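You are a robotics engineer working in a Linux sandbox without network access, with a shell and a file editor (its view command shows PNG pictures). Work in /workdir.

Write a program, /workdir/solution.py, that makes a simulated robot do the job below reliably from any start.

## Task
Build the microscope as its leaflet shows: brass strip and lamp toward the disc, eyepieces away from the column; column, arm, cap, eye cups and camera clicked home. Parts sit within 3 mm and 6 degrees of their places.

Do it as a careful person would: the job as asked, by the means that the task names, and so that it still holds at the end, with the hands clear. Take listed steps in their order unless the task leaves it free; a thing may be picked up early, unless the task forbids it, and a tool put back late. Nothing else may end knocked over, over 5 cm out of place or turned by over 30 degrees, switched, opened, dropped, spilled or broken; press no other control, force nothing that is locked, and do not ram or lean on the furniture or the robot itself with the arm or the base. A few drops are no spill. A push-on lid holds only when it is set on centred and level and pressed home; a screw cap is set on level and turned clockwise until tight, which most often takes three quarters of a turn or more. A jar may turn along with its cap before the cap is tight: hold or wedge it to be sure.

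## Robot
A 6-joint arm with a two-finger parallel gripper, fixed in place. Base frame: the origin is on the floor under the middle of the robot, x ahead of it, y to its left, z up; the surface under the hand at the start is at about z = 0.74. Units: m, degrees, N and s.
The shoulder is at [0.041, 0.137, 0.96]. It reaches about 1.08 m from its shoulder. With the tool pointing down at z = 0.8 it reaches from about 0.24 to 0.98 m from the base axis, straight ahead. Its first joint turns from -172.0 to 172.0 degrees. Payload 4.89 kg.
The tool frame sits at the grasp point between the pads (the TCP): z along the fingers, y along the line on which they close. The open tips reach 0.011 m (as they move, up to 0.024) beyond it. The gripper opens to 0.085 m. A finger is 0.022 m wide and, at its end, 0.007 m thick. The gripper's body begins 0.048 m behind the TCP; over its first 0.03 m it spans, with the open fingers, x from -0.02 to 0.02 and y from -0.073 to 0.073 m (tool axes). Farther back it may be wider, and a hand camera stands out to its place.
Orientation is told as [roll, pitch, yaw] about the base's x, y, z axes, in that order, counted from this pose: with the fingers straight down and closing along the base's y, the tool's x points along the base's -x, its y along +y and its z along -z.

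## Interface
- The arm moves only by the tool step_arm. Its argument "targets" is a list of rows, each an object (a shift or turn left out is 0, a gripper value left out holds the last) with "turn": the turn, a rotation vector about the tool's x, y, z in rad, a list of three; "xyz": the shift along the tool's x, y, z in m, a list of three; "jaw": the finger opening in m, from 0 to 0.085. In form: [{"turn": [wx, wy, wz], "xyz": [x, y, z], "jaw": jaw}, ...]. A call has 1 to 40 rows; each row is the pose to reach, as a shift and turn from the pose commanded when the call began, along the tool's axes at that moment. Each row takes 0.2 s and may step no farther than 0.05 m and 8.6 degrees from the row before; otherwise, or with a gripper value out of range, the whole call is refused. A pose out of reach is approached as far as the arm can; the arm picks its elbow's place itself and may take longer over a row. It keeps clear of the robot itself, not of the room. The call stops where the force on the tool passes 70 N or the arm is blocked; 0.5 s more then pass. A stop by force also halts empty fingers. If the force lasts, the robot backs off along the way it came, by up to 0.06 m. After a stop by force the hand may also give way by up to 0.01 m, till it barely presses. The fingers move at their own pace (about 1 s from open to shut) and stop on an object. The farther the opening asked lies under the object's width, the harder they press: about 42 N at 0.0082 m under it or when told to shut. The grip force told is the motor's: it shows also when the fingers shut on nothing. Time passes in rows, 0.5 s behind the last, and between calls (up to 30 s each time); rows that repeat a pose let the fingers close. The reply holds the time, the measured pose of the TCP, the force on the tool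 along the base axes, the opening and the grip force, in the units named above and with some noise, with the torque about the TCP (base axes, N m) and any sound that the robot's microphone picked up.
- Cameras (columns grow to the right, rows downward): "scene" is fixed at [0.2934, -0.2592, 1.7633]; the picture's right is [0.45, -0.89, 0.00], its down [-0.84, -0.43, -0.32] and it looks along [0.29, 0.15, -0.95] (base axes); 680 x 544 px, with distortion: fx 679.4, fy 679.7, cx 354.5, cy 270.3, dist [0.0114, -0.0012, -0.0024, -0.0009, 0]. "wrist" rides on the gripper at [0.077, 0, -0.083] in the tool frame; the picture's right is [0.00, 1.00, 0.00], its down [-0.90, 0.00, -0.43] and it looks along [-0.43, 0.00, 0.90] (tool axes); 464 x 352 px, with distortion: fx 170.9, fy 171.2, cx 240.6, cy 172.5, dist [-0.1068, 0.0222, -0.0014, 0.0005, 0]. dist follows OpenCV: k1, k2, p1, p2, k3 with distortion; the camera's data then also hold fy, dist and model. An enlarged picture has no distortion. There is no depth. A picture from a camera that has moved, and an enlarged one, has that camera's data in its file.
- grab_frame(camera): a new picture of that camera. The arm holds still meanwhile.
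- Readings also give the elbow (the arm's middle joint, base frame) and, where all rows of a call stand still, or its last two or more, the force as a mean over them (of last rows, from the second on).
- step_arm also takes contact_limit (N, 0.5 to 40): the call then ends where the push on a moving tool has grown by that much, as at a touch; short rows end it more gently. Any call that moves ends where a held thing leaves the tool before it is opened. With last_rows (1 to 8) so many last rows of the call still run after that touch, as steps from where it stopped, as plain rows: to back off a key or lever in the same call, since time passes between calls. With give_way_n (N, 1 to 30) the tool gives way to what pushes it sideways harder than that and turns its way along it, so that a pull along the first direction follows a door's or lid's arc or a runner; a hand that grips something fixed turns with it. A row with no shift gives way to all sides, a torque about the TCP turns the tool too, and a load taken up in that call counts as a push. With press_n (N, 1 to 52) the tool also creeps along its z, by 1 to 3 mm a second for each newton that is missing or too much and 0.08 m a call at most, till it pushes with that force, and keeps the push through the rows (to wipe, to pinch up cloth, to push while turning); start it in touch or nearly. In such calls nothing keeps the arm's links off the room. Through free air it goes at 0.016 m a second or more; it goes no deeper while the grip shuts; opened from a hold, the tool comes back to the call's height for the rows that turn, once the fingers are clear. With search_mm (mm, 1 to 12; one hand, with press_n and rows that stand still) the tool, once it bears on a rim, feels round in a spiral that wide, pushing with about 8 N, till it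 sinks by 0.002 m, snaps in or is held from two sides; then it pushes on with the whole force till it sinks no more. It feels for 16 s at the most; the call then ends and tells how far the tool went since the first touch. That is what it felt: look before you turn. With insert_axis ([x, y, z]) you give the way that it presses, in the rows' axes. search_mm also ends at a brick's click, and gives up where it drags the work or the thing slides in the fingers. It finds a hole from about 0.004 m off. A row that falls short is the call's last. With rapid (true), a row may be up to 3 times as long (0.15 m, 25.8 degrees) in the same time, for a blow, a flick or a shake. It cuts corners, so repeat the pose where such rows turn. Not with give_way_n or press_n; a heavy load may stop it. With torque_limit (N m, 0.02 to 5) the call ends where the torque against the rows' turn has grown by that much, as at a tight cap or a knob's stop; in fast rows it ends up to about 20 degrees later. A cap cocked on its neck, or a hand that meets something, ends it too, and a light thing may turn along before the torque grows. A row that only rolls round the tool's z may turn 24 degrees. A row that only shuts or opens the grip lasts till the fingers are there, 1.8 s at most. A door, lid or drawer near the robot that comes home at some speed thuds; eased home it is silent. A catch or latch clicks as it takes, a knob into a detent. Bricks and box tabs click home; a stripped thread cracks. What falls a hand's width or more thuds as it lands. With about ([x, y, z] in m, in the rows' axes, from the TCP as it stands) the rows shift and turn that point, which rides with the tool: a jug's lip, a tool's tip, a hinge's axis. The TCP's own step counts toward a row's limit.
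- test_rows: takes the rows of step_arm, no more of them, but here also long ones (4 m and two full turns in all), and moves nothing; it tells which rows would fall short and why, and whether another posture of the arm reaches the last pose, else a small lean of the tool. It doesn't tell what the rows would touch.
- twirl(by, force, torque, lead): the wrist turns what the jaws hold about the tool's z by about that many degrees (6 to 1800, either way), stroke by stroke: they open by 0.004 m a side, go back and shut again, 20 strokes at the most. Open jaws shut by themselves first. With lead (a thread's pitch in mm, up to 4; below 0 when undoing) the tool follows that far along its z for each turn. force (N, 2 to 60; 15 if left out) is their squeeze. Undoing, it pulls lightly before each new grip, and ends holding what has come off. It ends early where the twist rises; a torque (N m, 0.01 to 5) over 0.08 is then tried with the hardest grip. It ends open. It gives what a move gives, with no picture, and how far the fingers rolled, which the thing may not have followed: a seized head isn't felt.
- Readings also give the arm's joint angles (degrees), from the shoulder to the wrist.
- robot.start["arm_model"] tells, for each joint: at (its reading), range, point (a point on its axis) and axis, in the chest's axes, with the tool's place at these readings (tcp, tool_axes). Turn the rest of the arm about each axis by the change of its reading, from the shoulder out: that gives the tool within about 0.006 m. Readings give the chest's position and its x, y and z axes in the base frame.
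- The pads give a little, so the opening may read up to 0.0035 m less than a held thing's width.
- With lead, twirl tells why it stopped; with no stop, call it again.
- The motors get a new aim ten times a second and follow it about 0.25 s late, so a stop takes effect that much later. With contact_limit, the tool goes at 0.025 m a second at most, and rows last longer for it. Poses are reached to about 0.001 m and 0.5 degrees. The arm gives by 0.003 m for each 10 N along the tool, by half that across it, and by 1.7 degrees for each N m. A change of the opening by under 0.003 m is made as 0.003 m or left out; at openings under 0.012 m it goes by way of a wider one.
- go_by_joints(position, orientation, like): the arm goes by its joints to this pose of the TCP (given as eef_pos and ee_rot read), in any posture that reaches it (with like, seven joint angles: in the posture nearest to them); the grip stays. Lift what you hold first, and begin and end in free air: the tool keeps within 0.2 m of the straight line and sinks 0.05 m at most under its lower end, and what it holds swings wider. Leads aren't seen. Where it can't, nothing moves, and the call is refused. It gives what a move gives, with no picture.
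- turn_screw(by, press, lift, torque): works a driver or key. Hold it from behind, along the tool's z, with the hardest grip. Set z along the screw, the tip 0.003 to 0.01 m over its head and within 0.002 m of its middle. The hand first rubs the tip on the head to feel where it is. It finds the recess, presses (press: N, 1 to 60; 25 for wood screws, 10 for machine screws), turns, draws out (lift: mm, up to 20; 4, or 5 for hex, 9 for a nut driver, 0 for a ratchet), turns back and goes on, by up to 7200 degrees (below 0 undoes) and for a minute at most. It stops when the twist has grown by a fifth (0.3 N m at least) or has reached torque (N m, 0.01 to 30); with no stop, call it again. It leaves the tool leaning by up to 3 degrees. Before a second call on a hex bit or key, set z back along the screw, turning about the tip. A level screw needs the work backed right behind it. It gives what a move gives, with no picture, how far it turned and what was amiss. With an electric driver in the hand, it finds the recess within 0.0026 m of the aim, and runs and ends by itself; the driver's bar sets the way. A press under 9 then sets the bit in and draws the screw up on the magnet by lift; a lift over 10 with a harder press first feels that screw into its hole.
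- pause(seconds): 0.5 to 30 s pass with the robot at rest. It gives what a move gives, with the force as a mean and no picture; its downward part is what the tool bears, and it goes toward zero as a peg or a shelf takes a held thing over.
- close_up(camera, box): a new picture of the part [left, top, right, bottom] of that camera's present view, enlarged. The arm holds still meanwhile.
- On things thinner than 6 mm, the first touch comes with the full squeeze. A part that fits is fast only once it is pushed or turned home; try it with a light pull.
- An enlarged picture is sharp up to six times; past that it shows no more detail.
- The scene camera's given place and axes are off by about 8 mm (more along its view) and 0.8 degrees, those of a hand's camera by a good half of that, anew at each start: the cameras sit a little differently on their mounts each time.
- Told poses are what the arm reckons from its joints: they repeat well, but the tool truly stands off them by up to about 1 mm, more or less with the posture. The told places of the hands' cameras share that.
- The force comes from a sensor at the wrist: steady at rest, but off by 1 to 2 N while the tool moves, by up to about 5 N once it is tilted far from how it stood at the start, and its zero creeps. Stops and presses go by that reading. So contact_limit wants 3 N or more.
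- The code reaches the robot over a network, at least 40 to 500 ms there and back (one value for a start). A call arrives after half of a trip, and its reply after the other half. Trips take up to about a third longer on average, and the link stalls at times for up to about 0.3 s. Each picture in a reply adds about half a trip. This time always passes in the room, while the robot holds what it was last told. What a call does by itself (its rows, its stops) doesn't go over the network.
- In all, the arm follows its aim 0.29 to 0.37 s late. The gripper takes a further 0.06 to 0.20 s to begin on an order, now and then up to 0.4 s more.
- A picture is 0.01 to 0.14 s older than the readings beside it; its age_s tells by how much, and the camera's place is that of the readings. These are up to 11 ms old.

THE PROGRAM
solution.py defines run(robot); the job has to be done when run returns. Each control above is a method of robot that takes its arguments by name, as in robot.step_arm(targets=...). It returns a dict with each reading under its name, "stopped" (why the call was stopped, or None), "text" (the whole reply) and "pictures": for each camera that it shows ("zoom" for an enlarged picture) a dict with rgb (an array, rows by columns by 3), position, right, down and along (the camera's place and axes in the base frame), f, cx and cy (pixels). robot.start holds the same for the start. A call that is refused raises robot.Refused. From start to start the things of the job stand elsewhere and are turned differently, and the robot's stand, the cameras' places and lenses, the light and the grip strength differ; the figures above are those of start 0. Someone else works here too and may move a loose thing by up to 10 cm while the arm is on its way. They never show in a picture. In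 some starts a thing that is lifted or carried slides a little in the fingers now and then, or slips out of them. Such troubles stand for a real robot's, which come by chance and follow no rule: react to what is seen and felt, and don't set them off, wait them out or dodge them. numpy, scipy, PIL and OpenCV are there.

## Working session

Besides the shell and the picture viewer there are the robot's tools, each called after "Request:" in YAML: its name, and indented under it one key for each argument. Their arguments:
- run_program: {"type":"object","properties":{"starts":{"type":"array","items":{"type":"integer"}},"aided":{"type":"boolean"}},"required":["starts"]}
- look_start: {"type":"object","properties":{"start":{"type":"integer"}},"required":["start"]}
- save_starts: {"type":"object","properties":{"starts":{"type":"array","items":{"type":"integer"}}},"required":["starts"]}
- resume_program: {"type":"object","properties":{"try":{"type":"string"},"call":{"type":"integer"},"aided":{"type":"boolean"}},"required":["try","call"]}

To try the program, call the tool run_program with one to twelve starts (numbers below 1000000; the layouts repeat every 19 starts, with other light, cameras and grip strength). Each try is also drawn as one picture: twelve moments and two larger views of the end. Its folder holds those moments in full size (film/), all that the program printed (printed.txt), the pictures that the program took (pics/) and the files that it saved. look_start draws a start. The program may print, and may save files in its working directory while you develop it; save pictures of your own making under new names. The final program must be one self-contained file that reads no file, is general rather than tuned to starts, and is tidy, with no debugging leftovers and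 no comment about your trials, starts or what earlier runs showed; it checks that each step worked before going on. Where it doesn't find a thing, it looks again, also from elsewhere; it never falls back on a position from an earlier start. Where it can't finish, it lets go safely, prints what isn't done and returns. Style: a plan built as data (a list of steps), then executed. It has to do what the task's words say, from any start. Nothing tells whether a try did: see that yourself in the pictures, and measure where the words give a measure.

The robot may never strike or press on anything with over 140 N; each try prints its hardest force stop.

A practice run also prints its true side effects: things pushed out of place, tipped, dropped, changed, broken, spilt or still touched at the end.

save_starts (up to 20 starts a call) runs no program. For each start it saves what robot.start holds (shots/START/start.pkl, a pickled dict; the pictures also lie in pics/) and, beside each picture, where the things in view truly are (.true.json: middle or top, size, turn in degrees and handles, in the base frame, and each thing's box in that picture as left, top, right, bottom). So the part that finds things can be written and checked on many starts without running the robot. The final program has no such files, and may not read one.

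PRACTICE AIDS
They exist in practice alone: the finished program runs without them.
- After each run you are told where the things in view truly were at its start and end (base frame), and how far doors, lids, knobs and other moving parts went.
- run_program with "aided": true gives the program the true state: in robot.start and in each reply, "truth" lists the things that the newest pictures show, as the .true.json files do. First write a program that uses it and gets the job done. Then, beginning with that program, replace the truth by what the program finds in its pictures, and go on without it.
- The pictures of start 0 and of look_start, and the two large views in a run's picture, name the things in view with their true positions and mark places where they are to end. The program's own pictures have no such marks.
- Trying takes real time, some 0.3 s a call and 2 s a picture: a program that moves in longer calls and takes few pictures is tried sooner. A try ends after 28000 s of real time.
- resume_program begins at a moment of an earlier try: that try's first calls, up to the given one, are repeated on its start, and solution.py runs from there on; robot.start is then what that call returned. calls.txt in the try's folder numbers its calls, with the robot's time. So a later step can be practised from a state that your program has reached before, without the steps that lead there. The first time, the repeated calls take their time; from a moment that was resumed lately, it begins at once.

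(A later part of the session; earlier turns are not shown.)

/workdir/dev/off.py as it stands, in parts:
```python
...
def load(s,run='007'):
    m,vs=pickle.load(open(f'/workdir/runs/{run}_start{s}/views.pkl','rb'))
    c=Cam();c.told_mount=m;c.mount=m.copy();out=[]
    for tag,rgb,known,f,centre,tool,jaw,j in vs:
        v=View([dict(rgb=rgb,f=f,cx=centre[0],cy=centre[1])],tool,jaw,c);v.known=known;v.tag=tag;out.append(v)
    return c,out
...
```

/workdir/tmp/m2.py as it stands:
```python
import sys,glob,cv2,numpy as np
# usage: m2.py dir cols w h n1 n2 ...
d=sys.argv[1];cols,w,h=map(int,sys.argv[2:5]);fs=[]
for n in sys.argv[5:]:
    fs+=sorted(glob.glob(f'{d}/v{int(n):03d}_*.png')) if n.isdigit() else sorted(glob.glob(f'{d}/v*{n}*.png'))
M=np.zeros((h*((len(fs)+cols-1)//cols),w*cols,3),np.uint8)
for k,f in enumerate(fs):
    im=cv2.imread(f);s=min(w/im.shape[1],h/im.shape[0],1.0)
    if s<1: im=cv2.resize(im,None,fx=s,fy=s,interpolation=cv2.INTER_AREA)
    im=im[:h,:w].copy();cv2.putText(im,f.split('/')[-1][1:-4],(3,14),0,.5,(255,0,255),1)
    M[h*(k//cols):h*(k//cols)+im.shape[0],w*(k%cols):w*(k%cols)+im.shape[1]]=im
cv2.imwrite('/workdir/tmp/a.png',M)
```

```bash
cd /workdir && sed -n 546,582p runs/021_start0/log.txt | grep -v "travel top" | cut -c1-260; awk '$2>1240 && $2<1256' runs/021_start0/calls.txt; sed -n 527,655p runs/021_start16/log.txt | grep -v "travel top\|find \(camera e\|camera s\)" | cut -c1-220 | head -60;  awk '$2>1280 && $2<1295' runs/021_start16/calls.txt; ls runs/021_start0 | grep "sight_camera.png"; ls runs/021_start16 | grep "sight_camera_ad"
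```

```text
[1192.6] DROP camera 7 22 [ 456.27 -465.65 1031.32]
[1194.3]       >> heard: thud [ 1.1 -0.4 -1.4]
[1195.8] MISHAP the camera slipped out of the fingers
[1209.8]     refit near 0.76 [0.14 0.15 0.02][ 0. -0. 0.] far 0.76 [0.14 0.16 0.03][ 0. -0. 0.]
[1209.8]    find camera expected [ 0.03 -0.02 -0.03] [ 545.07 -129.64  784.35]
[1209.8]    find camera standing [0.71 0.7  0.3 ] [ 531.02 -466.4   768.03]
[1209.8]   plan 8.62 direct False started False grasp [-0.    6.57 13.4 ] [ 0.   -0.5   0.87] 0.04 pick [-0.    0.5  -0.87] put [ 0.43  0.75 -0.5 ] [0.25 0.43 0.87]
[1246.5]     refit near 0.55 [ 0.08 0.5 -0.15][ 0.33 0.23 -0.17] far 0.56 [ 0.09 0.43 -0.16][ 0.25 0.13 -0.18]
[1252.2] MISHAP something is in the way of the camera
[1267.4]     refit near 0.72 [-0.03 -0.11 0.03][ 0.  -0.  -0.02] far 0.72 [-0.03 -0.12 0.03][ 0.  -0.  -0.02]
[1267.4]    find camera expected [0.71 0.3  0.27] [ 531.15 -466.43  768.01]
[1267.4]   plan 9.26 direct False started False grasp [-0.    9.3  14.62] [-0.   -0.71  0.71] 0.04 pick [-0.    0.71 -0.71] put [-0.35 -0.61 -0.71] [ 0.35  0.61 -0.71]
[1302.4]       >> out of reach, approached as far as the arm can: row 18 (row 18: joint 3 at its end (1 is at the shoulder); short by 0.018 m and 2.0 degrees) [ 0.3  0.9 -1.4]
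[1306.2]     refit near 0.85 [ 0.54 0.21 -0.04][-0.05 -0.11 -0.33] far 0.85 [ 0.54 0.2 -0.04][-0.05 -0.12 -0.33]
[1311.0] MISHAP something is in the way of the camera
[1313.1]       >> out of reach, approached as far as the arm can: row 6 (row 6: joint 3 at its end (1 is at the shoulder); short by 0.005 m and 0.0 degrees) [ 0.7  0.4 -1.9]
[1326.2]     refit near 0.72 [-0.04 0.08 0.03][ 0.  -0.  -0.03] far 0.73 [-0.05 0.09 0.03][ 0.  -0.  -0.03]
[1326.2]    find camera expected [0.73 0.3  0.29] [ 530.75 -466.74  767.53]
[1326.2]   plan 9.84 direct False started False grasp [-0.05  6.66 12.69] [ 0.   -0.5   0.87] 0.04 pick [-0.01  0.48 -0.88] put [ 0.43  0.75 -0.5 ] [0.25 0.43 0.87]
[1362.8]     refit near 0.58 [0.34 0.18 0.47][ 1.73 -0.33 0.43] far 0.57 [0.3 0.23 0.44][ 1.72 -0.17 0.5 ]
[1368.6] MISHAP something is in the way of the camera
695 1246.5 s step_arm
696 1246.5 s close_up
697 1247.9 s step_arm
698 1250.5 s step_arm
699 1252.2 s step_arm
[1213.4] DROP camera adapter 12 16 [ 617.44  -84.55 1004.08]
[1215.0]       >> heard: thud [ 0.  -0.1  0.2]
[1216.5] MISHAP the camera adapter slipped out of the fingers
[1228.2]     refit near 0.69 [ 0.07 -0.31 -0.02][ 0.  -0.  0.02] far 0.69 [ 0.07 -0.31 -0.02][ 0.  -0.  0.02]
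[1228.2]    find camera adapter expected [0.12 0.1  0.09] [600.6   24.32 786.19]
[1228.2]    find camera adapter standing [0.27 0.24 0.22] [ 518.64 -460.84  760.46]
[1228.2]    find camera adapter tipped [0.39 0.29 0.28] [ 656.4  -380.54  751.07]
[1228.2]    find camera adapter again [0.38 0.29 0.29] [ 656.41 -381.04  750.24]
[1228.2]    find camera adapter again [0.38 0.29 0.29] [ 656.48 -381.09  750.07]
[1251.5]    find camera adapter standing [0.26 0.23 0.22] [ 657.01 -371.02  760.3 ]
[1251.5]    find camera adapter tipped [0.4  0.32 0.31] [ 656.45 -379.32  753.  ]
[1251.5]    find camera adapter again [0.4  0.32 0.32] [ 656.43 -379.68  752.65]
[1251.5]    find camera adapter again [0.39 0.33 0.32] [ 656.46 -379.6   752.69]
[1251.5]   plan 9.71 direct False started False grasp [-3.69 17.75 27.92] [ 0.26 -0.97 -0.  ] 0.0292 pick [ 0.1   0.24 -0.97] put [ 0.1   0.24 -0.97] [-0.88  0.47  0.02]
[1287.5]     refit near 0.53 [-0.25 0.82 1.93][-0.89 -1.58 1.13] far 0.53 [-0.26 0.85 1.98][-0.03 -2.01 1.02]
[1291.2] MISHAP something is in the way of the camera adapter
[1303.7]     refit near 0.68 [-0.04 -0.06 -0.02][ 0. -0. -0.] far 0.68 [-0.04 -0.06 -0.02][ 0.  -0.  -0.01]
[1303.7]    find camera adapter expected [0.41 0.3  0.28] [ 656.58 -380.61  750.9 ]
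[1303.7]    find camera adapter standing [0.41 0.29 0.29] [ 656.61 -380.71  750.69]
[1303.7]    find camera adapter tipped [0.41 0.41 0.29] [ 656.55 -380.58  751.01]
[1303.7]    find camera adapter again [0.41 0.41 0.3 ] [ 656.65 -380.65  750.73]
[1303.7]    find camera adapter again [0.42 0.41 0.3 ] [ 656.63 -380.57  750.79]
[1325.6]    find camera adapter standing [0.3  0.29 0.29] [ 782.34 -192.71  762.9 ]
[1325.6]    find camera adapter tipped [0.42 0.31 0.31] [ 656.58 -379.05  753.28]
[1325.6]    find camera adapter again [0.42 0.31 0.3 ] [ 656.58 -379.14  753.22]
[1325.6]    find camera adapter again [0.41 0.31 0.29] [ 656.59 -379.13  753.12]
[1325.6]   plan 8.81 direct False started False grasp [ 0.  20.1 27.9] [-0. -1. -0.] 0.0292 pick [-0.02  0.01 -1.  ] put [-0.02  0.01 -1.  ] [-0.89  0.45  0.02]
[1359.4]     refit near 0.64 [-0.09 0.32 0.81][-0.49 -1.13 -0.34] far 0.64 [-0.12 0.35 0.9 ][-0.52 -1.18 -0.36]
[1363.7] MISHAP something is in the way of the camera adapter
[1376.1]     refit near 0.70 [0.06 0.02 0.01][ 0.  -0.  -0.02] far 0.70 [0.06 0.02 0. ][ 0.  -0.  -0.03]
[1376.1]    find camera adapter expected [0.42 0.3  0.28] [ 656.61 -380.34  751.26]
[1376.1]    find camera adapter standing [0.41 0.31 0.3 ] [ 656.63 -380.4   750.97]
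[1376.1]    find camera adapter tipped [0.42 0.41 0.31] [ 656.62 -380.19  751.37]
[1376.1]    find camera adapter again [0.41 0.4  0.31] [ 656.65 -380.72  750.59]
[1376.1]    find camera adapter again [0.41 0.41 0.31] [ 656.63 -380.65  750.62]
[1400.6]    find camera adapter standing [0.28 0.26 0.22] [ 657.86 -371.36  760.34]
[1400.6]    find camera adapter tipped [0.42 0.33 0.32] [ 656.6  -379.    753.36]
[1400.6]    find camera adapter again [0.42 0.33 0.33] [ 656.61 -379.19  753.21]
[1400.6]    find camera adapter again [0.42 0.33 0.33] [ 656.6  -379.1   753.28]
[1400.6]   plan 8.81 direct False started False grasp [ 0.   19.96 27.94] [ 0. -1. -0.] 0.0292 pick [-0.01  0.   -1.  ] put [ 0.    0.01 -1.  ] [-0.46 -0.89 -0.01]
[1439.5]     refit near 0.71 [-0.78 0.43 0.55][-0.69 -0.23 -0.14] far 0.70 [-0.82 0.44 0.47][ 0.67 -0.94 -0.12]
[1443.8] MISHAP something is in the way of the camera adapter
[1461.7]     refit near 0.70 [-0.12 0.03 -0.02][ 0.  -0.  0.01] far 0.70 [-0.12 0.03 -0.02][ 0. -0. 0.]
[1461.7]    find camera adapter expected [0.41 0.35 0.23] [ 656.51 -380.2   751.37]
[1461.7]    find camera adapter standing [0.42 0.34 0.31] [ 656.59 -380.35  751.14]
[1461.7]    find camera adapter tipped [0.42 0.41 0.35] [ 656.56 -380.26  751.24]
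[1461.7]    find camera adapter again [0.41 0.4  0.35] [ 656.62 -380.34  751.08]
[1461.7]    find camera adapter again [0.4  0.4  0.35] [ 656.62 -380.49  750.71]
[1482.3]    find camera adapter standing [0.27 0.26 0.22] [ 658.03 -370.79  760.34]
[1482.3]    find camera adapter tipped [0.41 0.33 0.32] [ 656.52 -379.02  753.48]
[1482.3]    find camera adapter again [0.42 0.33 0.33] [ 656.5  -378.97  753.54]
[1482.3]    find camera adapter again [0.41 0.34 0.33] [ 656.53 -379.19  753.22]
[1482.3]   plan 9.79 direct False started False grasp [ 0.   19.99 27.88] [-0. -1. -0.] 0.0292 pick [-0.02  0.01 -1.  ] put [-0.02  0.01 -1.  ] [-0.89  0.46  0.02]
[1516.2]       >> stops so far: 1, the hardest at 70 N / stopped in row 14: the force on the tool passed its limit at 70 N (the readings are from after the stop); the commanded pose is now the measured one [0.9 1.8 1.8]
[1516.2] MISHAP the arm was stopped on its way
[1519.7]       >> stops so far: 1, the hardest at 70 N [ 0.2 -0.1  0.3]
[1522.3]       >> stops so far: 1, the hardest at 70 N [0.6 0.  0.4]
[1525.5]       >> stops so far: 1, the hardest at 70 N [ 0.6 -0.2  0. ]
[1528.1]       >> stops so far: 1, the hardest at 70 N [ 0.  -0.3  0. ]
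[1528.1]     refit near 0.68 [ 0.16 0.  -0.01][-0.  -0.  0.01] far 0.68 [ 0.16 0.  -0.01][ 0.  -0.  0.04]
663 1285.7 s step_arm
664 1287.5 s step_arm
665 1287.5 s close_up
666 1288.8 s step_arm
667 1289.9 s step_arm
668 1291.2 s step_arm
669 1294.7 s step_arm
670 1294.7 s close_up
671 1294.8 s close_up
672 1294.9 s close_up
v196_sight_camera.png
v197_sight_camera.png
v203_sight_camera.png
v208_sight_camera.png
v213_sight_camera.png
v218_sight_camera.png
v223_sight_camera.png
v228_sight_camera.png
v233_sight_camera.png
v186_sight_camera_adapter.png
v187_sight_camera_adapter.png
v197_sight_camera_adapter.png
v206_sight_camera_adapter.png
v215_sight_camera_adapter.png
v232_sight_camera_adapter.png
v241_sight_camera_adapter.png
v250_sight_camera_adapter.png
```

```bash
cd /workdir && python3 tmp/m2.py runs/021_start16 2 760 480 197 206 194 195 && cp tmp/a.png tmp/b.png && python3 tmp/m2.py runs/021_start0 2 760 480 203 208 199 200
```

```text
(no output)
```

View /workdir/tmp/a.png

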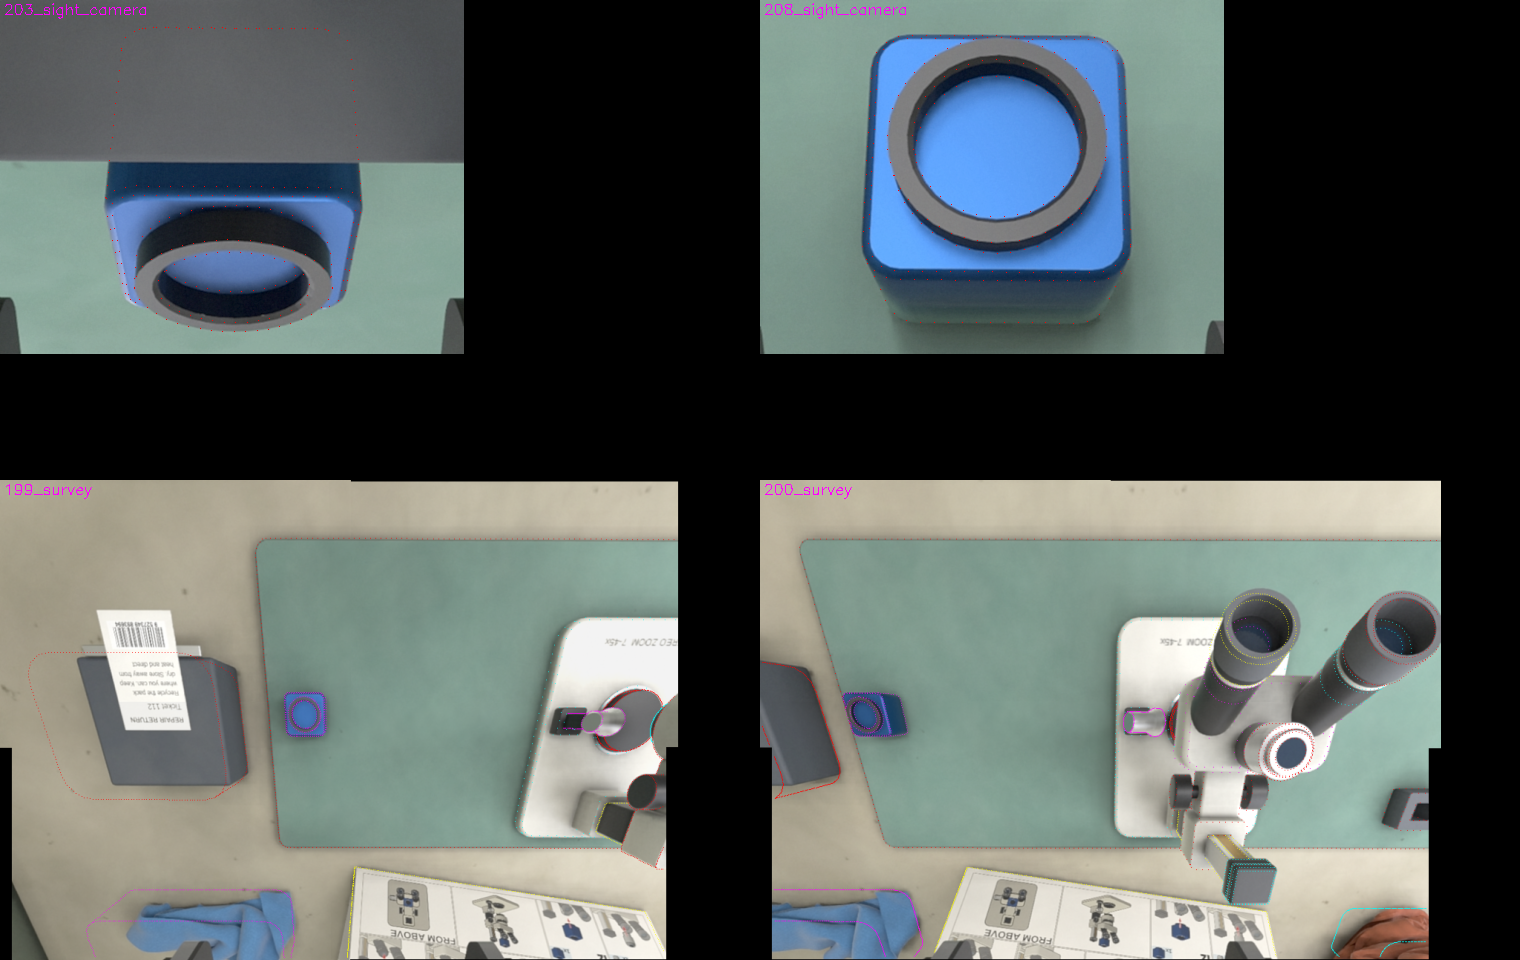

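View /workdir/tmp/b.png

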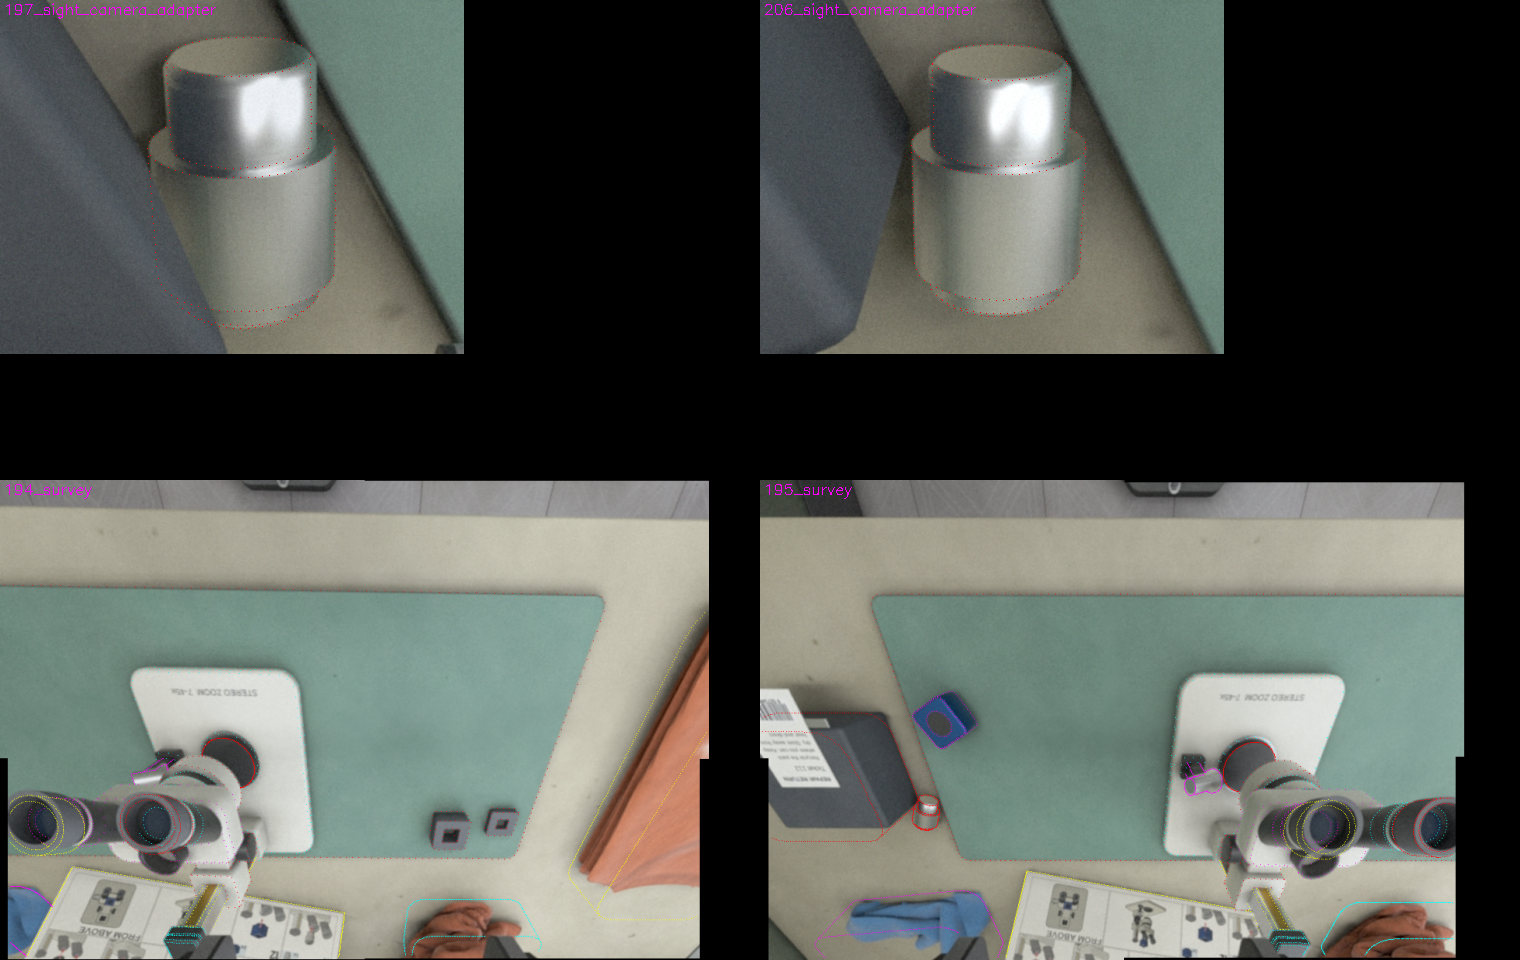

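```bash
cd /workdir && python3 - <<'E'
import json,glob,collections
c=collections.defaultdict(list)
for f in sorted(glob.glob('/workdir/shots/*/pics/*.true.json')):
    d=json.load(open(f)); d=d if isinstance(d,list) else d.get('things',d)
    for t in d:
        c[t['name']].append((f.split('/')[3],t.get('centre'),t.get('size'),t.get('yaw'),t.get('top_z')))
for k,v in c.items():
    if any(w in k for w in ('eye','micro','zoom','column','lamp','disc','sleeve','head','camera','arm','board')) and 'leaflet' not in k: continue
    print(k,len(v)); 
    for x in v[:8]: print('   ',x)
E
```

```text
folded orange t-shirt 8
    ('0', [0.56, 0.486, 0.769], [0.286, 0.372, 0.02], -89.0, None)
    ('0', [0.56, 0.486, 0.769], [0.286, 0.372, 0.02], -89.0, None)
    ('10', [0.66, 0.536, 0.769], [0.286, 0.372, 0.02], -89.0, None)
    ('10', [0.66, 0.536, 0.769], [0.286, 0.372, 0.02], -89.0, None)
    ('14', [0.559, 0.586, 0.769], [0.286, 0.372, 0.02], -89.0, None)
    ('14', [0.559, 0.586, 0.769], [0.286, 0.372, 0.02], -89.0, None)
    ('8', [0.659, 0.586, 0.769], [0.286, 0.372, 0.02], -89.0, None)
    ('8', [0.659, 0.586, 0.769], [0.286, 0.372, 0.02], -89.0, None)
address label 14
    ('11', [0.599, -0.5, 0.815], [0.06, 0.09, 0.0], -90.0, None)
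    ('11', [0.599, -0.5, 0.815], [0.06, 0.09, 0.0], -90.0, None)
    ('15', [0.599, -0.45, 0.815], [0.06, 0.09, 0.0], -90.0, None)
    ('15', [0.599, -0.45, 0.815], [0.06, 0.09, 0.0], -90.0, None)
    ('16', [0.549, -0.45, 0.815], [0.06, 0.09, 0.0], -90.0, None)
    ('16', [0.549, -0.45, 0.815], [0.06, 0.09, 0.0], -90.0, None)
    ('17', [0.499, -0.5, 0.815], [0.06, 0.09, 0.0], -90.0, None)
    ('17', [0.499, -0.5, 0.815], [0.06, 0.09, 0.0], -90.0, None)
```

View /workdir/start0/pics/000_scene.png

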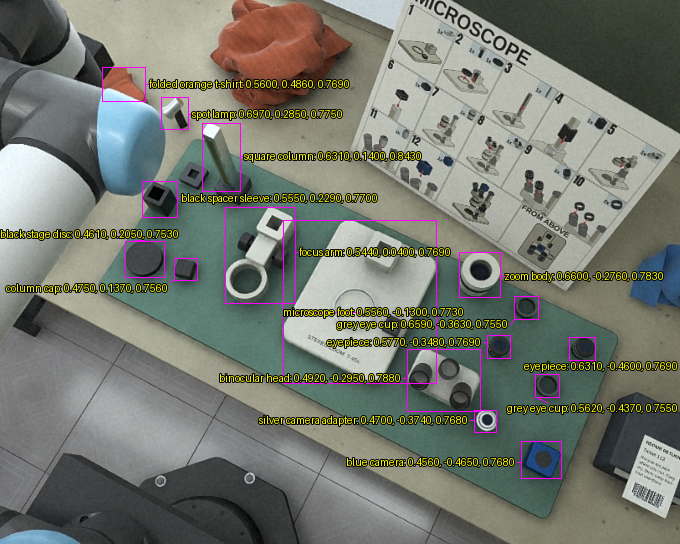

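```bash
cd /workdir && ls runs/021_start2 | grep "^v" | tail -12; grep -n "MISHAP\|DROP\|find lamp" runs/021_start2/log.txt | cut -c1-150 | head -20; grep -n "STEP\|MISHAP\|DROP" runs/021_start8/log.txt | cut -c1-140
```

```text
v044_survey.png
v045_survey.png
v046_survey.png
v047_survey.png
v048_survey.png
v049_survey.png
v050_survey.png
v051_survey.png
v052_survey.png
v053_survey.png
v054_survey.png
views.pkl
26:[  60.2]    find lamp standing [0.7  0.42 0.28] [699.86 398.75 775.67]
33:[ 105.2] MISHAP the stage disc is no longer where it was
51:[ 126.4]    find lamp expected [0.69 0.22 0.16] [699.89 398.09 776.48]
80:[ 208.2] DROP lamp 7 24 [686.67 362.7  993.58]
82:[ 212.1] MISHAP the lamp slipped out of the fingers
99:[ 231.4]    find lamp expected [0.25 0.25 0.22] [535.18 -37.7  799.23]
101:[ 231.4]    find lamp standing [0.42 0.31 0.28] [ 753.3  -182.01  774.95]
102:[ 231.4]    find lamp tipped [0.6  0.41 0.31] [686.75 344.03 757.73]
103:[ 231.4] MISHAP the lamp cannot be reached
120:[ 282.7]    find lamp expected [0.6  0.13 0.09] [686.07 344.18 758.44]
122:[ 282.7] MISHAP the lamp cannot be reached
139:[ 334.4]    find lamp expected [0.6  0.1  0.09] [686.05 343.76 758.57]
141:[ 334.4] MISHAP the lamp cannot be reached
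158:[ 385.8]    find lamp expected [0.58 0.18 0.02] [686.19 343.63 758.88]
160:[ 385.8] MISHAP the lamp cannot be reached
177:[ 436.5]    find lamp expected [0.6  0.12 0.05] [686.4  343.73 758.11]
179:[ 436.5] MISHAP the lamp cannot be reached
196:[ 487.7]    find lamp expected [0.55 0.09 0.05] [686.59 343.63 758.39]
198:[ 487.7] MISHAP the lamp cannot be reached
215:[ 539.3]    find lamp expected [0.62 0.19 0.1 ] [686.33 343.78 758.21]
28:[  63.5] STEP stage disc 43
35:[ 116.1] DROP stage disc 4 12 [580.4  228.38 813.26]
36:[ 120.3] MISHAP the stage disc slipped out of the fingers
91:[ 255.3] STEP lamp 99
98:[ 278.4] DROP lamp 17 25 [684.35 -31.92 853.64]
99:[ 282.4] MISHAP the lamp slipped out of the fingers
139:[ 385.2] STEP column 150
146:[ 407.6] DROP column 8 11 [737.94  47.16 932.73]
147:[ 411.4] MISHAP the column slipped out of the fingers
193:[ 586.0] MISHAP the column did not go home
207:[ 626.2] MISHAP the column did not go home
231:[ 705.3] MISHAP the column did not go home
244:[ 744.3] MISHAP the column did not go home
249:[ 765.5] MISHAP the column is no longer where it was
296:[ 932.0] STEP sleeve 359
303:[ 954.7] DROP sleeve 5 19 [630.62 380.26 980.11]
305:[ 958.7] MISHAP the sleeve slipped out of the fingers
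342:[1051.4] STEP focus arm 380
349:[1076.4] DROP focus arm 2 13 [644.01 140.85 877.75]
351:[1080.2] MISHAP the focus arm slipped out of the fingers
388:[1176.0] STEP column cap 401
408:[1225.8] STEP zoom body 406
428:[1276.1] STEP head 413
435:[1298.3] DROP binocular head 6 19 [ 613.44 -215.96  975.21]
437:[1302.4] MISHAP the binocular head slipped out of the fingers
472:[1408.3] STEP left eyepiece 479
479:[1436.8] DROP eyepiece 14 16 [ 597.51  -27.53 1004.91]
481:[1440.7] MISHAP the eyepiece slipped out of the fingers
501:[1516.3] DROP eyepiece 9 17 [ 687.05 -249.25 1003.62]
503:[1520.4] MISHAP the eyepiece slipped out of the fingers
543:[1656.4] STEP right eyepiece 695
544:[1656.4] MISHAP the eyepiece cannot be reached
555:[1708.5] MISHAP the eyepiece cannot be reached
566:[1760.6] MISHAP the eyepiece cannot be reached
577:[1812.9] MISHAP the eyepiece cannot be reached
588:[1865.5] MISHAP the eyepiece cannot be reached
599:[1918.0] MISHAP the eyepiece cannot be reached
610:[1970.2] MISHAP the eyepiece cannot be reached
647:[2142.8] STEP left eye cup 1050
654:[2170.4] DROP eye cup 12 17 [ 622.39 -136.34 1012.51]
656:[2174.4] MISHAP the eye cup slipped out of the fingers
685:[2260.0] MISHAP the eye cup did not go home
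689:[2262.2] MISHAP the eye cup is not in the fingers as it should be
694:[2281.3] MISHAP the eye cup is no longer where it was
723:[2378.2] DROP eye cup 6 19 [ 657.66 -391.23 1010.78]
725:[2382.2] MISHAP the eye cup slipped out of the fingers
758:[2479.5] MISHAP the left eyepiece is not where it was
783:[2554.8] MISHAP the left eyepiece is not where it was
815:[2659.3] MISHAP the left eyepiece is not where it was
```

```bash
cd /workdir && python3 tmp/m2.py runs/021_start2 2 760 480 51 52 53 54; sed -n 165,250p runs/021_start8/log.txt | grep -v "travel top\|   find" | cut -c1-200
```

```text
[ 486.5]   plan 2.92 direct True started False grasp [ -8.4   -0.   144.56] [ 0.5  -0.   -0.87] 0.02 pick [ 0.03 -0.77 -0.64] put [ 0.   -0.5  -0.87] [-0.    0.87 -0.5 ]
[ 525.9]     refit near 0.90 [-0.62 -0.3  0.28][0.28 1.25 0.26] far 0.90 [-0.7 -0.29 0.41][0.29 1.7 0.33]
[ 531.7]     refit near 0.89 [-0.02 -0.19 -0.44][-0.31 0.7  0.05] far 0.90 [-0.04 -0.26 -0.62][-0.38 0.88 0.07]
[ 534.7]   shut width 20.0 of 20.0 force 37.5 [ 1.5 -2.8 -0.7] miss [ 0.19 0.32 -0.57][ 0.26 0.49 -0.04]
[ 537.9]     refit near 0.80 [ 0.59 0.23 -0.26][ 0.28 -0.24 0.01] far 0.83 [-0.02 0.25 -2.72][0.33 0.12 0.06]
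[ 548.1]     refit near 0.84 [ 0.08 -0.  -0.08][-0.02 -0.01 0.02] far 0.86 [-0.52 0.09 -2.5 ][-0.29 0.38 -0.47]
[ 548.1]     refit near 0.77 [-0.14 0.15 0.46][-0.07 -0.01 -0.05] far 0.79 [-0.31 0.16 0.83][-0.13 0.07 -0.04]
[ 553.9]     refit near 0.81 [ 0.07 -0.02 -0.09][-0.  0.  0.01] far 0.80 [1.05 0.03 0.45][-0.28 1.28 -0.34]
[ 553.9]     refit near 0.74 [-0.18 0.07 0.35][-0.1 -0.01 -0.07] far 0.74 [-0.24 0.08 0.56][-0.14 0.02 -0.06]
[ 558.6]   over: left 42.4 of 34 [ 0.32 0.06 42.45][0.27 0.21 0.3 ] F [ 0.9  0.9 -1.7] w 20.0
[ 564.0]   slide: left 4.4 of 34 [-0.37 0.56 4.45][-0.25 0.01 -0.2 ] F [ 1.4  0.5 -1.7] w 20.0
[ 566.5]   bottom: left 1.1 of 34 [-0.57 0.46 1.15][-0.25 0.01 -0.2 ] F [1.2 0.2 0.1] w 20.0
[ 569.2]   press: left -4.3 of 34 [-0.97 1.16 -4.35][-0.08 -0.69 -0.2 ] F [ 0.99 -2.4  26.3 ] w 20.0
[ 571.8]   press: left -20.9 of 34 [ -1.26  1.36 -21.05][-0.08 -0.79 -0.3 ] F [ 0.89 -2.5  28.1 ] w 20.0
[ 574.5]   press: left -52.4 of 34 [ -1.66  0.96 -52.45][-0.08 -0.69 -0.3 ] F [ 0.19 -3.5  27.2 ] w 20.0
[ 580.4]   checked: left -52.1 of 34 [ -1.06  0.36 -52.15][ 0.09 -0.29 -0.1 ] F [1.7 2.3 2.7] w 20.0
[ 586.0] MISHAP the column did not go home
[ 587.9]     refit near 0.54 [-0.34 0.11 0.08][-0.13 0.32 0.2 ] far 0.60 [0.38 0.11 2.13][-0.29 1.73 0.22]
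[ 587.9]     SLID 0.60 [0.67 0.11 2.99][-0.32 1.53 0.21]
[ 587.9]     refit near 0.78 [-0.58 1.12 -0.18][-0.13 0.07 0.09] far 0.78 [-0.55 1.12 -0.23][-0.14 0.07 0.08]
[ 593.5]     refit near 0.60 [-0.25 -0.01 -0.02][ 0.02 -0.29 -0.07] far 0.56 [4.96 0.1 8.99][-0.35 -1.72 -1.04]
[ 593.5]     refit near 0.65 [-0.41 0.69 -0.1 ][-0.13 0.03 0.06] far 0.64 [-0.43 0.7 -0.1 ][-0.13 0.02 0.05]
[ 598.4]   over: left 42.1 of 34 [ 0.27 0.63 42.14][-0.19 0.15 0.22] F [ 1.2  0.2 -2.1] w 20.0
[ 603.8]   slide: left 4.4 of 34 [-0.52 -0.27 4.44][-0.19 0.15 0.22] F [ 1.3  0.7 -2.1] w 20.0
[ 606.7]   bottom: left -3.3 of 34 [-0.12 -0.07 -3.26][-0.19 0.15 0.22] F [ 1.3  0.5 -2.2] w 20.0
[ 609.4]   press: left -51.4 of 34 [ -0.2  -0.17 -51.46][-0.02 -0.25 0.13] F [ 4.1  1.5 -0.5] w 20.0
[ 612.1]   press: left -55.9 of 34 [ -0.2  0.53 -56.06][ 0.15 -0.85 0.13] F [ 5.99 -4.81 38.3 ] w 20.0
[ 614.8]   press: left -56.0 of 34 [ -0.3  0.53 -56.16][ 0.15 -0.85 0.03] F [ 6.48 -6.61 45.1 ] w 20.0
[ 620.6]   checked: left -56.0 of 34 [ 0.1  0.03 -56.06][ 0.32 -0.35 0.14] F [4.7 3.  3.1] w 20.0
[ 626.2] MISHAP the column did not go home
[ 642.6]   plan 0.30 direct True started False grasp [  0.    -0.   183.81] [-0. -0. -1.] 0.02 pick [-0.  0. -1.] put [-0.  0. -1.] [-0.  1.  0.]
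[ 645.6]     refit near 0.65 [-0.34 0.28 0.16][-0.12 -0.04 -1. ] far 0.59 [-0.02 -0.9  3.7 ][ 1.12 2.76 -7.73]
[ 651.5]     refit near 0.60 [ 0.24 0.29 -0.16][-0.06 -0.12 1.37] far 0.64 [ 0.33 0.16 -2.34][-0.17 -0.24 0.83]
[ 654.8]   shut width 20.0 of 20.0 force 38.1 [-0.2 -0.4  0.3] miss [ 0.72 -0.08 -0.25][ 0.04 -0.34 -0.01]
[ 657.6]     refit near 0.55 [-1.04 0.45 -0.45][ 0.03 -0.73 0.14] far 0.71 [ 0.07 0.46 -0. ][-0.28 -2.88 -0.88]
[ 663.8]     refit near 0.60 [-0.08 0.08 -0.41][-0.15 0.34 0.71] far 0.66 [-1.38 -0.29 1.65][0.5 0.85 2.12]
[ 663.8]     SLID 0.65 [-0.81 -0.24 2.33][0.44 1.68 2.15]
[ 663.8]     refit near 0.80 [ 0.34 -0.36 0.11][-0.11 0.07 0.07] far 0.80 [ 0.33 -0.36 0.19][-0.14 0.11 0.1 ]
[ 669.2]     refit near 0.67 [-0.77 -0.03 -0.22][ 0.07 -0.67 -0.06] far 0.67 [-0.66 -0.03 -0.52][ 0.07 -0.79 0.02]
[ 669.2]     refit near 0.78 [ 0.32 -0.38 0.14][-0.13 0.06 0.07] far 0.79 [ 0.31 -0.39 0.32][-0.18 0.14 0.09]
[ 673.9]   over: left 42.6 of 34 [ 0.21 -0.13 42.59][-0.18 -0.24 0.17] F [-0.2 -0.1 -0.9] w 20.0
[ 679.0]   slide: left 16.3 of 34 [-0.18 -0.13 16.29][0.03 0.46 0.16] F [-0.2  0.1 -0.6] w 20.0
[ 680.5]   slide: left 16.3 of 34 [ 0.02 -0.33 16.29][-0.07 0.36 0.17] F [-0.3  0.  -0.4] w 20.0
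[ 682.2]   slide: left 16.3 of 34 [ 0.22 -0.43 16.29][0.03 0.46 0.16] F [0.5 0.1 0.4] w 20.0
[ 683.8]   slide: left 16.4 of 34 [ 0.62 -0.73 16.39][-0.07 0.36 0.17] F [0.1 0.1 0.5] w 20.0
[ 685.5]   bottom: left 16.5 of 34 [ 0.52 -0.03 16.49][-0.37 0.36 0.18] F [-0.1 -0.5  0.1] w 20.0
[ 688.2]   press: left 12.6 of 34 [ 1.42 -0.13 12.59][-0.17 0.16 0.17] F [ 2.99 -2.31 26.3 ] w 20.0
[ 690.9]   press: left -1.6 of 34 [ 2.02 -0.03 -1.61][-0.27 0.06 0.27] F [ 3.78 -4.31 38.1 ] w 20.0
[ 693.7]   press: left -6.4 of 34 [ 2.22 0.07 -6.41][-0.37 0.06 0.27] F [ 4.08 -4.71 46.4 ] w 20.0
[ 701.4]   checked: left -6.3 of 34 [ 0.72 -0.83 -6.31][-0.18 -0.14 0.27] F [1.1 0.1 2.9] w 20.0
[ 705.3] MISHAP the column did not go home
[ 707.3]     refit near 0.48 [ 0.63 0.11 -0.03][-0.23 0.87 0.56] far 0.55 [ 1.31 0.33 -8.57][-0.17 0.84 -0.4 ]
[ 707.3]     refit near 0.81 [-0.32 0.07 0.19][-0.1 -0.03 0.03] far 0.81 [-0.38 0.06 0.38][-0.14 -0.04 0.03]
[ 712.1]     refit near 0.59 [ 1.08 0.05 -0. ][-0.04 1.17 0.35] far 0.59 [ 1.7 -0.03 -2.33][-0.13 1.26 1.69]
[ 712.1]     refit near 0.78 [-0.42 0.1  0.21][-0.13 0.01 -0. ] far 0.78 [-0.45 0.1  0.45][-0.16 0.05 -0. ]
[ 716.7]   over: left 42.1 of 34 [ 0.15 0.26 42.14][-0.22 0.1 -0.14] F [ 0.4  0.1 -1.6] w 20.0
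[ 722.2]   slide: left 4.8 of 34 [ 0.76 -0.24 4.84][-0.02 -0.39 -0.13] F [ 0.4  0.4 -1.5] w 20.0
[ 725.2]   bottom: left -4.7 of 34 [ 0.67 0.06 -4.66][-0.02 -0.39 -0.13] F [ 0.6 -0.1 -1.4] w 20.0
[ 727.9]   press: left -39.5 of 34 [ 0.88  0.06 -39.46][-0.01 -0.79 -0.43] F [ 0.39 -0.6  22.1 ] w 20.0
[ 730.6]   press: left -39.7 of 34 [ 0.58  0.86 -39.66][-0.11 -0.9 -0.14] F [-2.52 -2.9  38.9 ] w 20.0
[ 733.3]   press: left -39.7 of 34 [ 0.58  1.06 -39.66][-0.21 -0.9 -0.14] F [-2.82 -4.   46.7 ] w 20.0
[ 739.1]   checked: left -39.8 of 34 [ 0.68  0.26 -39.76][-0.01 -0.89 -0.13] F [-0.1  0.5  4.8] w 20.0
[ 744.3] MISHAP the column did not go home
[ 761.0]   plan 0.36 direct True started False grasp [  0.    -0.   183.81] [ 0. -0. -1.] 0.02 pick [ 0.  0. -1.] put [-0.  0. -1.] [-1. -0.  0.]
[ 765.5]     refit near 0.13 [-0.03 -0.37 -0.03][ 0.07 -0.06 -0.43] far 0.34 [-3.29 3.32 -2.11][ 1.8 -1.27 0.15]
[ 765.5] MISHAP the column is no longer where it was
```

View /workdir/tmp/a.png

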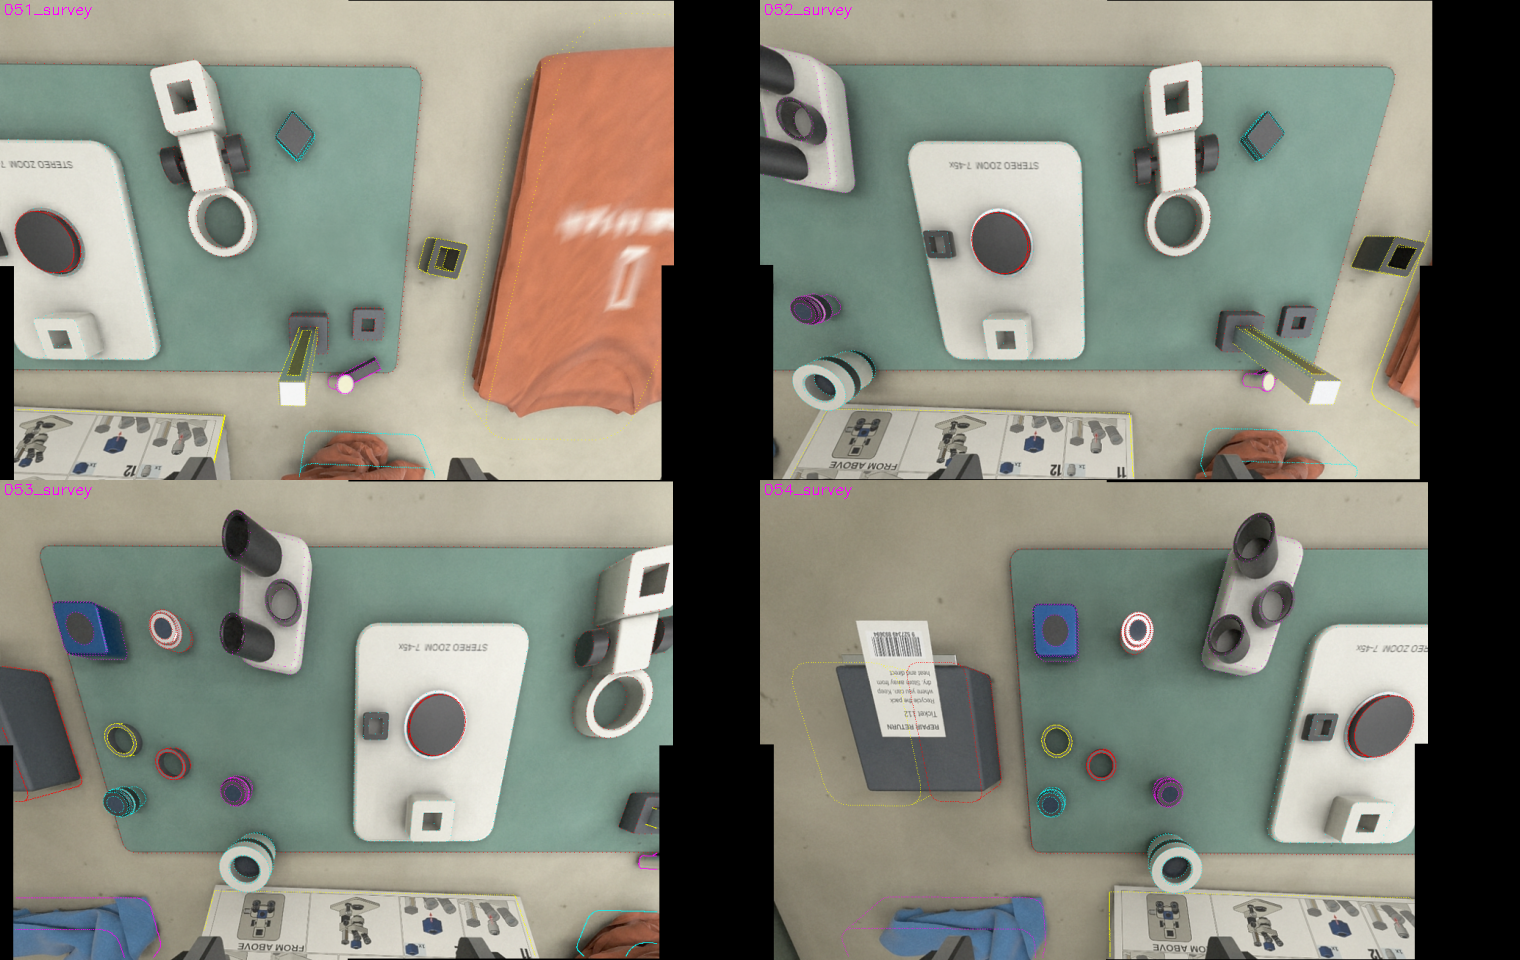

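```bash
cd /workdir && ls runs/021_start8 | grep "column.png" | tr '\n' ' '; sed -n 139,165p runs/021_start8/log.txt | grep  "column\|plan" | cut -c1-200;  sed -n 250,296p runs/021_start8/log.txt | grep -v "travel top" | grep -v "find [^c]\|find ca\|find column cap" | cut -c1-200
```

```text
v045_sight_column.png v046_sight_column.png v047_grip_column.png v056_sight_column.png v057_sight_column.png v058_grip_column.png v059_grip_column.png v060_seat_column.png v061_grip_column.png v062_seat_column.png v063_grip_column.png v064_seat_column.png v065_grip_column.png v066_seat_column.png v067_sight_column.png v068_sight_column.png v069_grip_column.png v070_grip_column.png v071_seat_column.png v072_grip_column.png v073_seat_column.png v074_grip_column.png v075_seat_column.png v076_grip_column.png v077_seat_column.png v078_sight_column.png v087_sight_column.png v088_sight_column.png v089_grip_column.png v090_grip_column.png v091_seat_column.png v092_grip_column.png v093_seat_column.png v094_done_column.png [ 385.2] STEP column 150
[ 385.2]   plan 0.08 direct True started False grasp [  0.    -0.   183.81] [-0.  0. -1.] 0.02 pick [-0. -0. -1.] put [-0.  0. -1.] [-1. -0.  0.]
[ 407.6] DROP column 8 11 [737.94  47.16 932.73]
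[ 411.4] MISHAP the column slipped out of the fingers
[ 431.7]    find column expected [0.08 0.04 0.03] [729.4  -30.07 859.32]
[ 431.7]    find column cap expected [0.71 0.47 0.47] [551.67 230.56 755.91]
[ 431.7]    find column standing [0.32 0.3  0.3 ] [ 597.14 -451.88  835.03]
[ 788.3]     refit near 0.81 [0.09 0.03 0.06][ 0.  -0.  0.01] far 0.81 [0.09 0.03 0.06][ 0.  -0.  0.01]
[ 788.3]    find column expected [0.44 0.38 0.34] [ 618.08 -152.34  841.05]
[ 788.3]    find column standing [0.53 0.44 0.43] [ 618.02 -152.81  841.62]
[ 788.3]    find column tipped [0.53 0.44 0.43] [ 618.02 -152.83  841.59]
[ 788.3]    find column again [0.53 0.43 0.43] [ 618.02 -152.83  841.58]
[ 842.4]    find column standing [0.55 0.44 0.44] [ 617.99 -152.71  841.66]
[ 842.4]    find column tipped [0.54 0.44 0.44] [ 617.99 -152.72  841.6 ]
[ 842.4]   plan 0.27 direct True started False grasp [ -0.     0.   183.81] [ 0. -0. -1.] 0.02 pick [-0. -0. -1.] put [-0.  0. -1.] [-1. -0.  0.]
[ 880.9]     refit near 0.86 [ 0.2 -0.25 -0.32][ 0.11 0.04 -0.15] far 0.86 [ 0.16 -0.34 -0.74][ 0.18 0.01 -0.01]
[ 886.6]     refit near 0.72 [ 0.04 -0.3  0.03][ 0.07 -0.06 -0.1 ] far 0.73 [ 0.04 -0.29 0.04][ 0.08 -0.07 -0.14]
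[ 889.8]   shut width 20.0 of 20.0 force 37.9 [-0.1 -0.3 -0.3] miss [-0.02 -0.41 -0.19][-0.08 0.2  0.06]
[ 892.7]     refit near 0.85 [-0.54 0.21 0.31][0.08 0.23 0.23] far 0.84 [-0.7  0.25 0.6 ][ 0.07 0.28 -0.04]
[ 900.5]     refit near 0.83 [ 0.16 0.1 -0.13][-0.01 -0.01 -0.4 ] far 0.83 [ 0.33 0.13 -0.43][-0.01 -0.08 -0.62]
[ 900.5]     refit near 0.82 [-0.12 0.21 -0.13][-0.26 -0.13 -0.02] far 0.82 [-0.14 0.22 -0.12][-0.3 -0.16 -0.03]
[ 906.0]     refit near 0.78 [-0.05 -0.04 0.04][ 0.04 0.04 -0.07] far 0.78 [-0.13 -0.04 0.17][ 0.03 0.09 -0.06]
[ 906.0]     refit near 0.80 [-0.14 0.25 -0.07][-0.25 -0.14 -0.01] far 0.80 [-0.15 0.26 -0.05][-0.29 -0.15 -0.01]
[ 910.6]   over: left 41.9 of 34 [ 0.39 -0.46 41.88][-0.02 -0.27 0.18] F [ 0.4 -0.5 -1.6] w 20.0
[ 916.0]   slide: left 4.7 of 34 [-0.2  0.24 4.68][-0.12 0.13 -0.31] F [ 0.8 -0.6 -2. ] w 20.0
[ 918.6]   bottom: left 0.1 of 34 [0.01 0.24 0.08][-0.12 0.13 -0.31] F [ 0.6 -0.4  0. ] w 20.0
[ 921.3]       >> heard: snap [-0.4 -0.6 23.7]
[ 921.3]   press: left -7.3 of 34 [-0.19 0.94 -7.32][ 0.48 0.03 -0.31] F [ 0.59 -0.4  23.7 ] w 20.0
[ 927.1]   checked: left -7.3 of 34 [-0.19 0.84 -7.32][ 0.38 0.13 -0.31] F [1.21 3.1  1.  ] w 20.0
[ 932.0]     refit near 0.81 [ 0.02 0.05 -0.15][ 0.02 -0.03 -0.47] far 0.81 [ 0.02 0.1 -0.27][ 0.  -0.04 -0.42]
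[ 932.0]     refit near 0.81 [ 0.01 0.11 -0.3 ][-0.01 -0.03 -0.39] far 0.81 [ 0.03 0.11 -0.32][-0.02 -0.04 -0.53]
[ 932.0]   misfit [ 0.81  0.05 -0.15  0.04  0.47] in foot frame [ 0.08 0.08 -0.15][ 0.02 -0.03 -0.47]
[ 932.0] STEP sleeve 359
```

```bash
cd /workdir && python3 tmp/m2.py runs/021_start8 4 400 360 56 57 58 61 63 65 67 68 72 76 78 87; grep "find column [tsa]" runs/021_start8/log.txt | head
```

```text
[ 431.7]    find column standing [0.32 0.3  0.3 ] [ 597.14 -451.88  835.03]
[ 431.7]    find column tipped [0.36 0.36 0.33] [869.77 -67.44 752.02]
[ 431.7]    find column again [0.4  0.4  0.33] [767.8  143.82 759.15]
[ 431.7]    find column again [0.41 0.4  0.4 ] [768.25 147.42 758.23]
[ 486.5]    find column standing [0.33 0.3  0.26] [ 848.26 -273.49  835.07]
[ 486.5]    find column tipped [0.67 0.61 0.6 ] [737.64 155.7  772.55]
[ 788.3]    find column standing [0.53 0.44 0.43] [ 618.02 -152.81  841.62]
[ 788.3]    find column tipped [0.53 0.44 0.43] [ 618.02 -152.83  841.59]
[ 788.3]    find column again [0.53 0.43 0.43] [ 618.02 -152.83  841.58]
[ 842.4]    find column standing [0.55 0.44 0.44] [ 617.99 -152.71  841.66]
```

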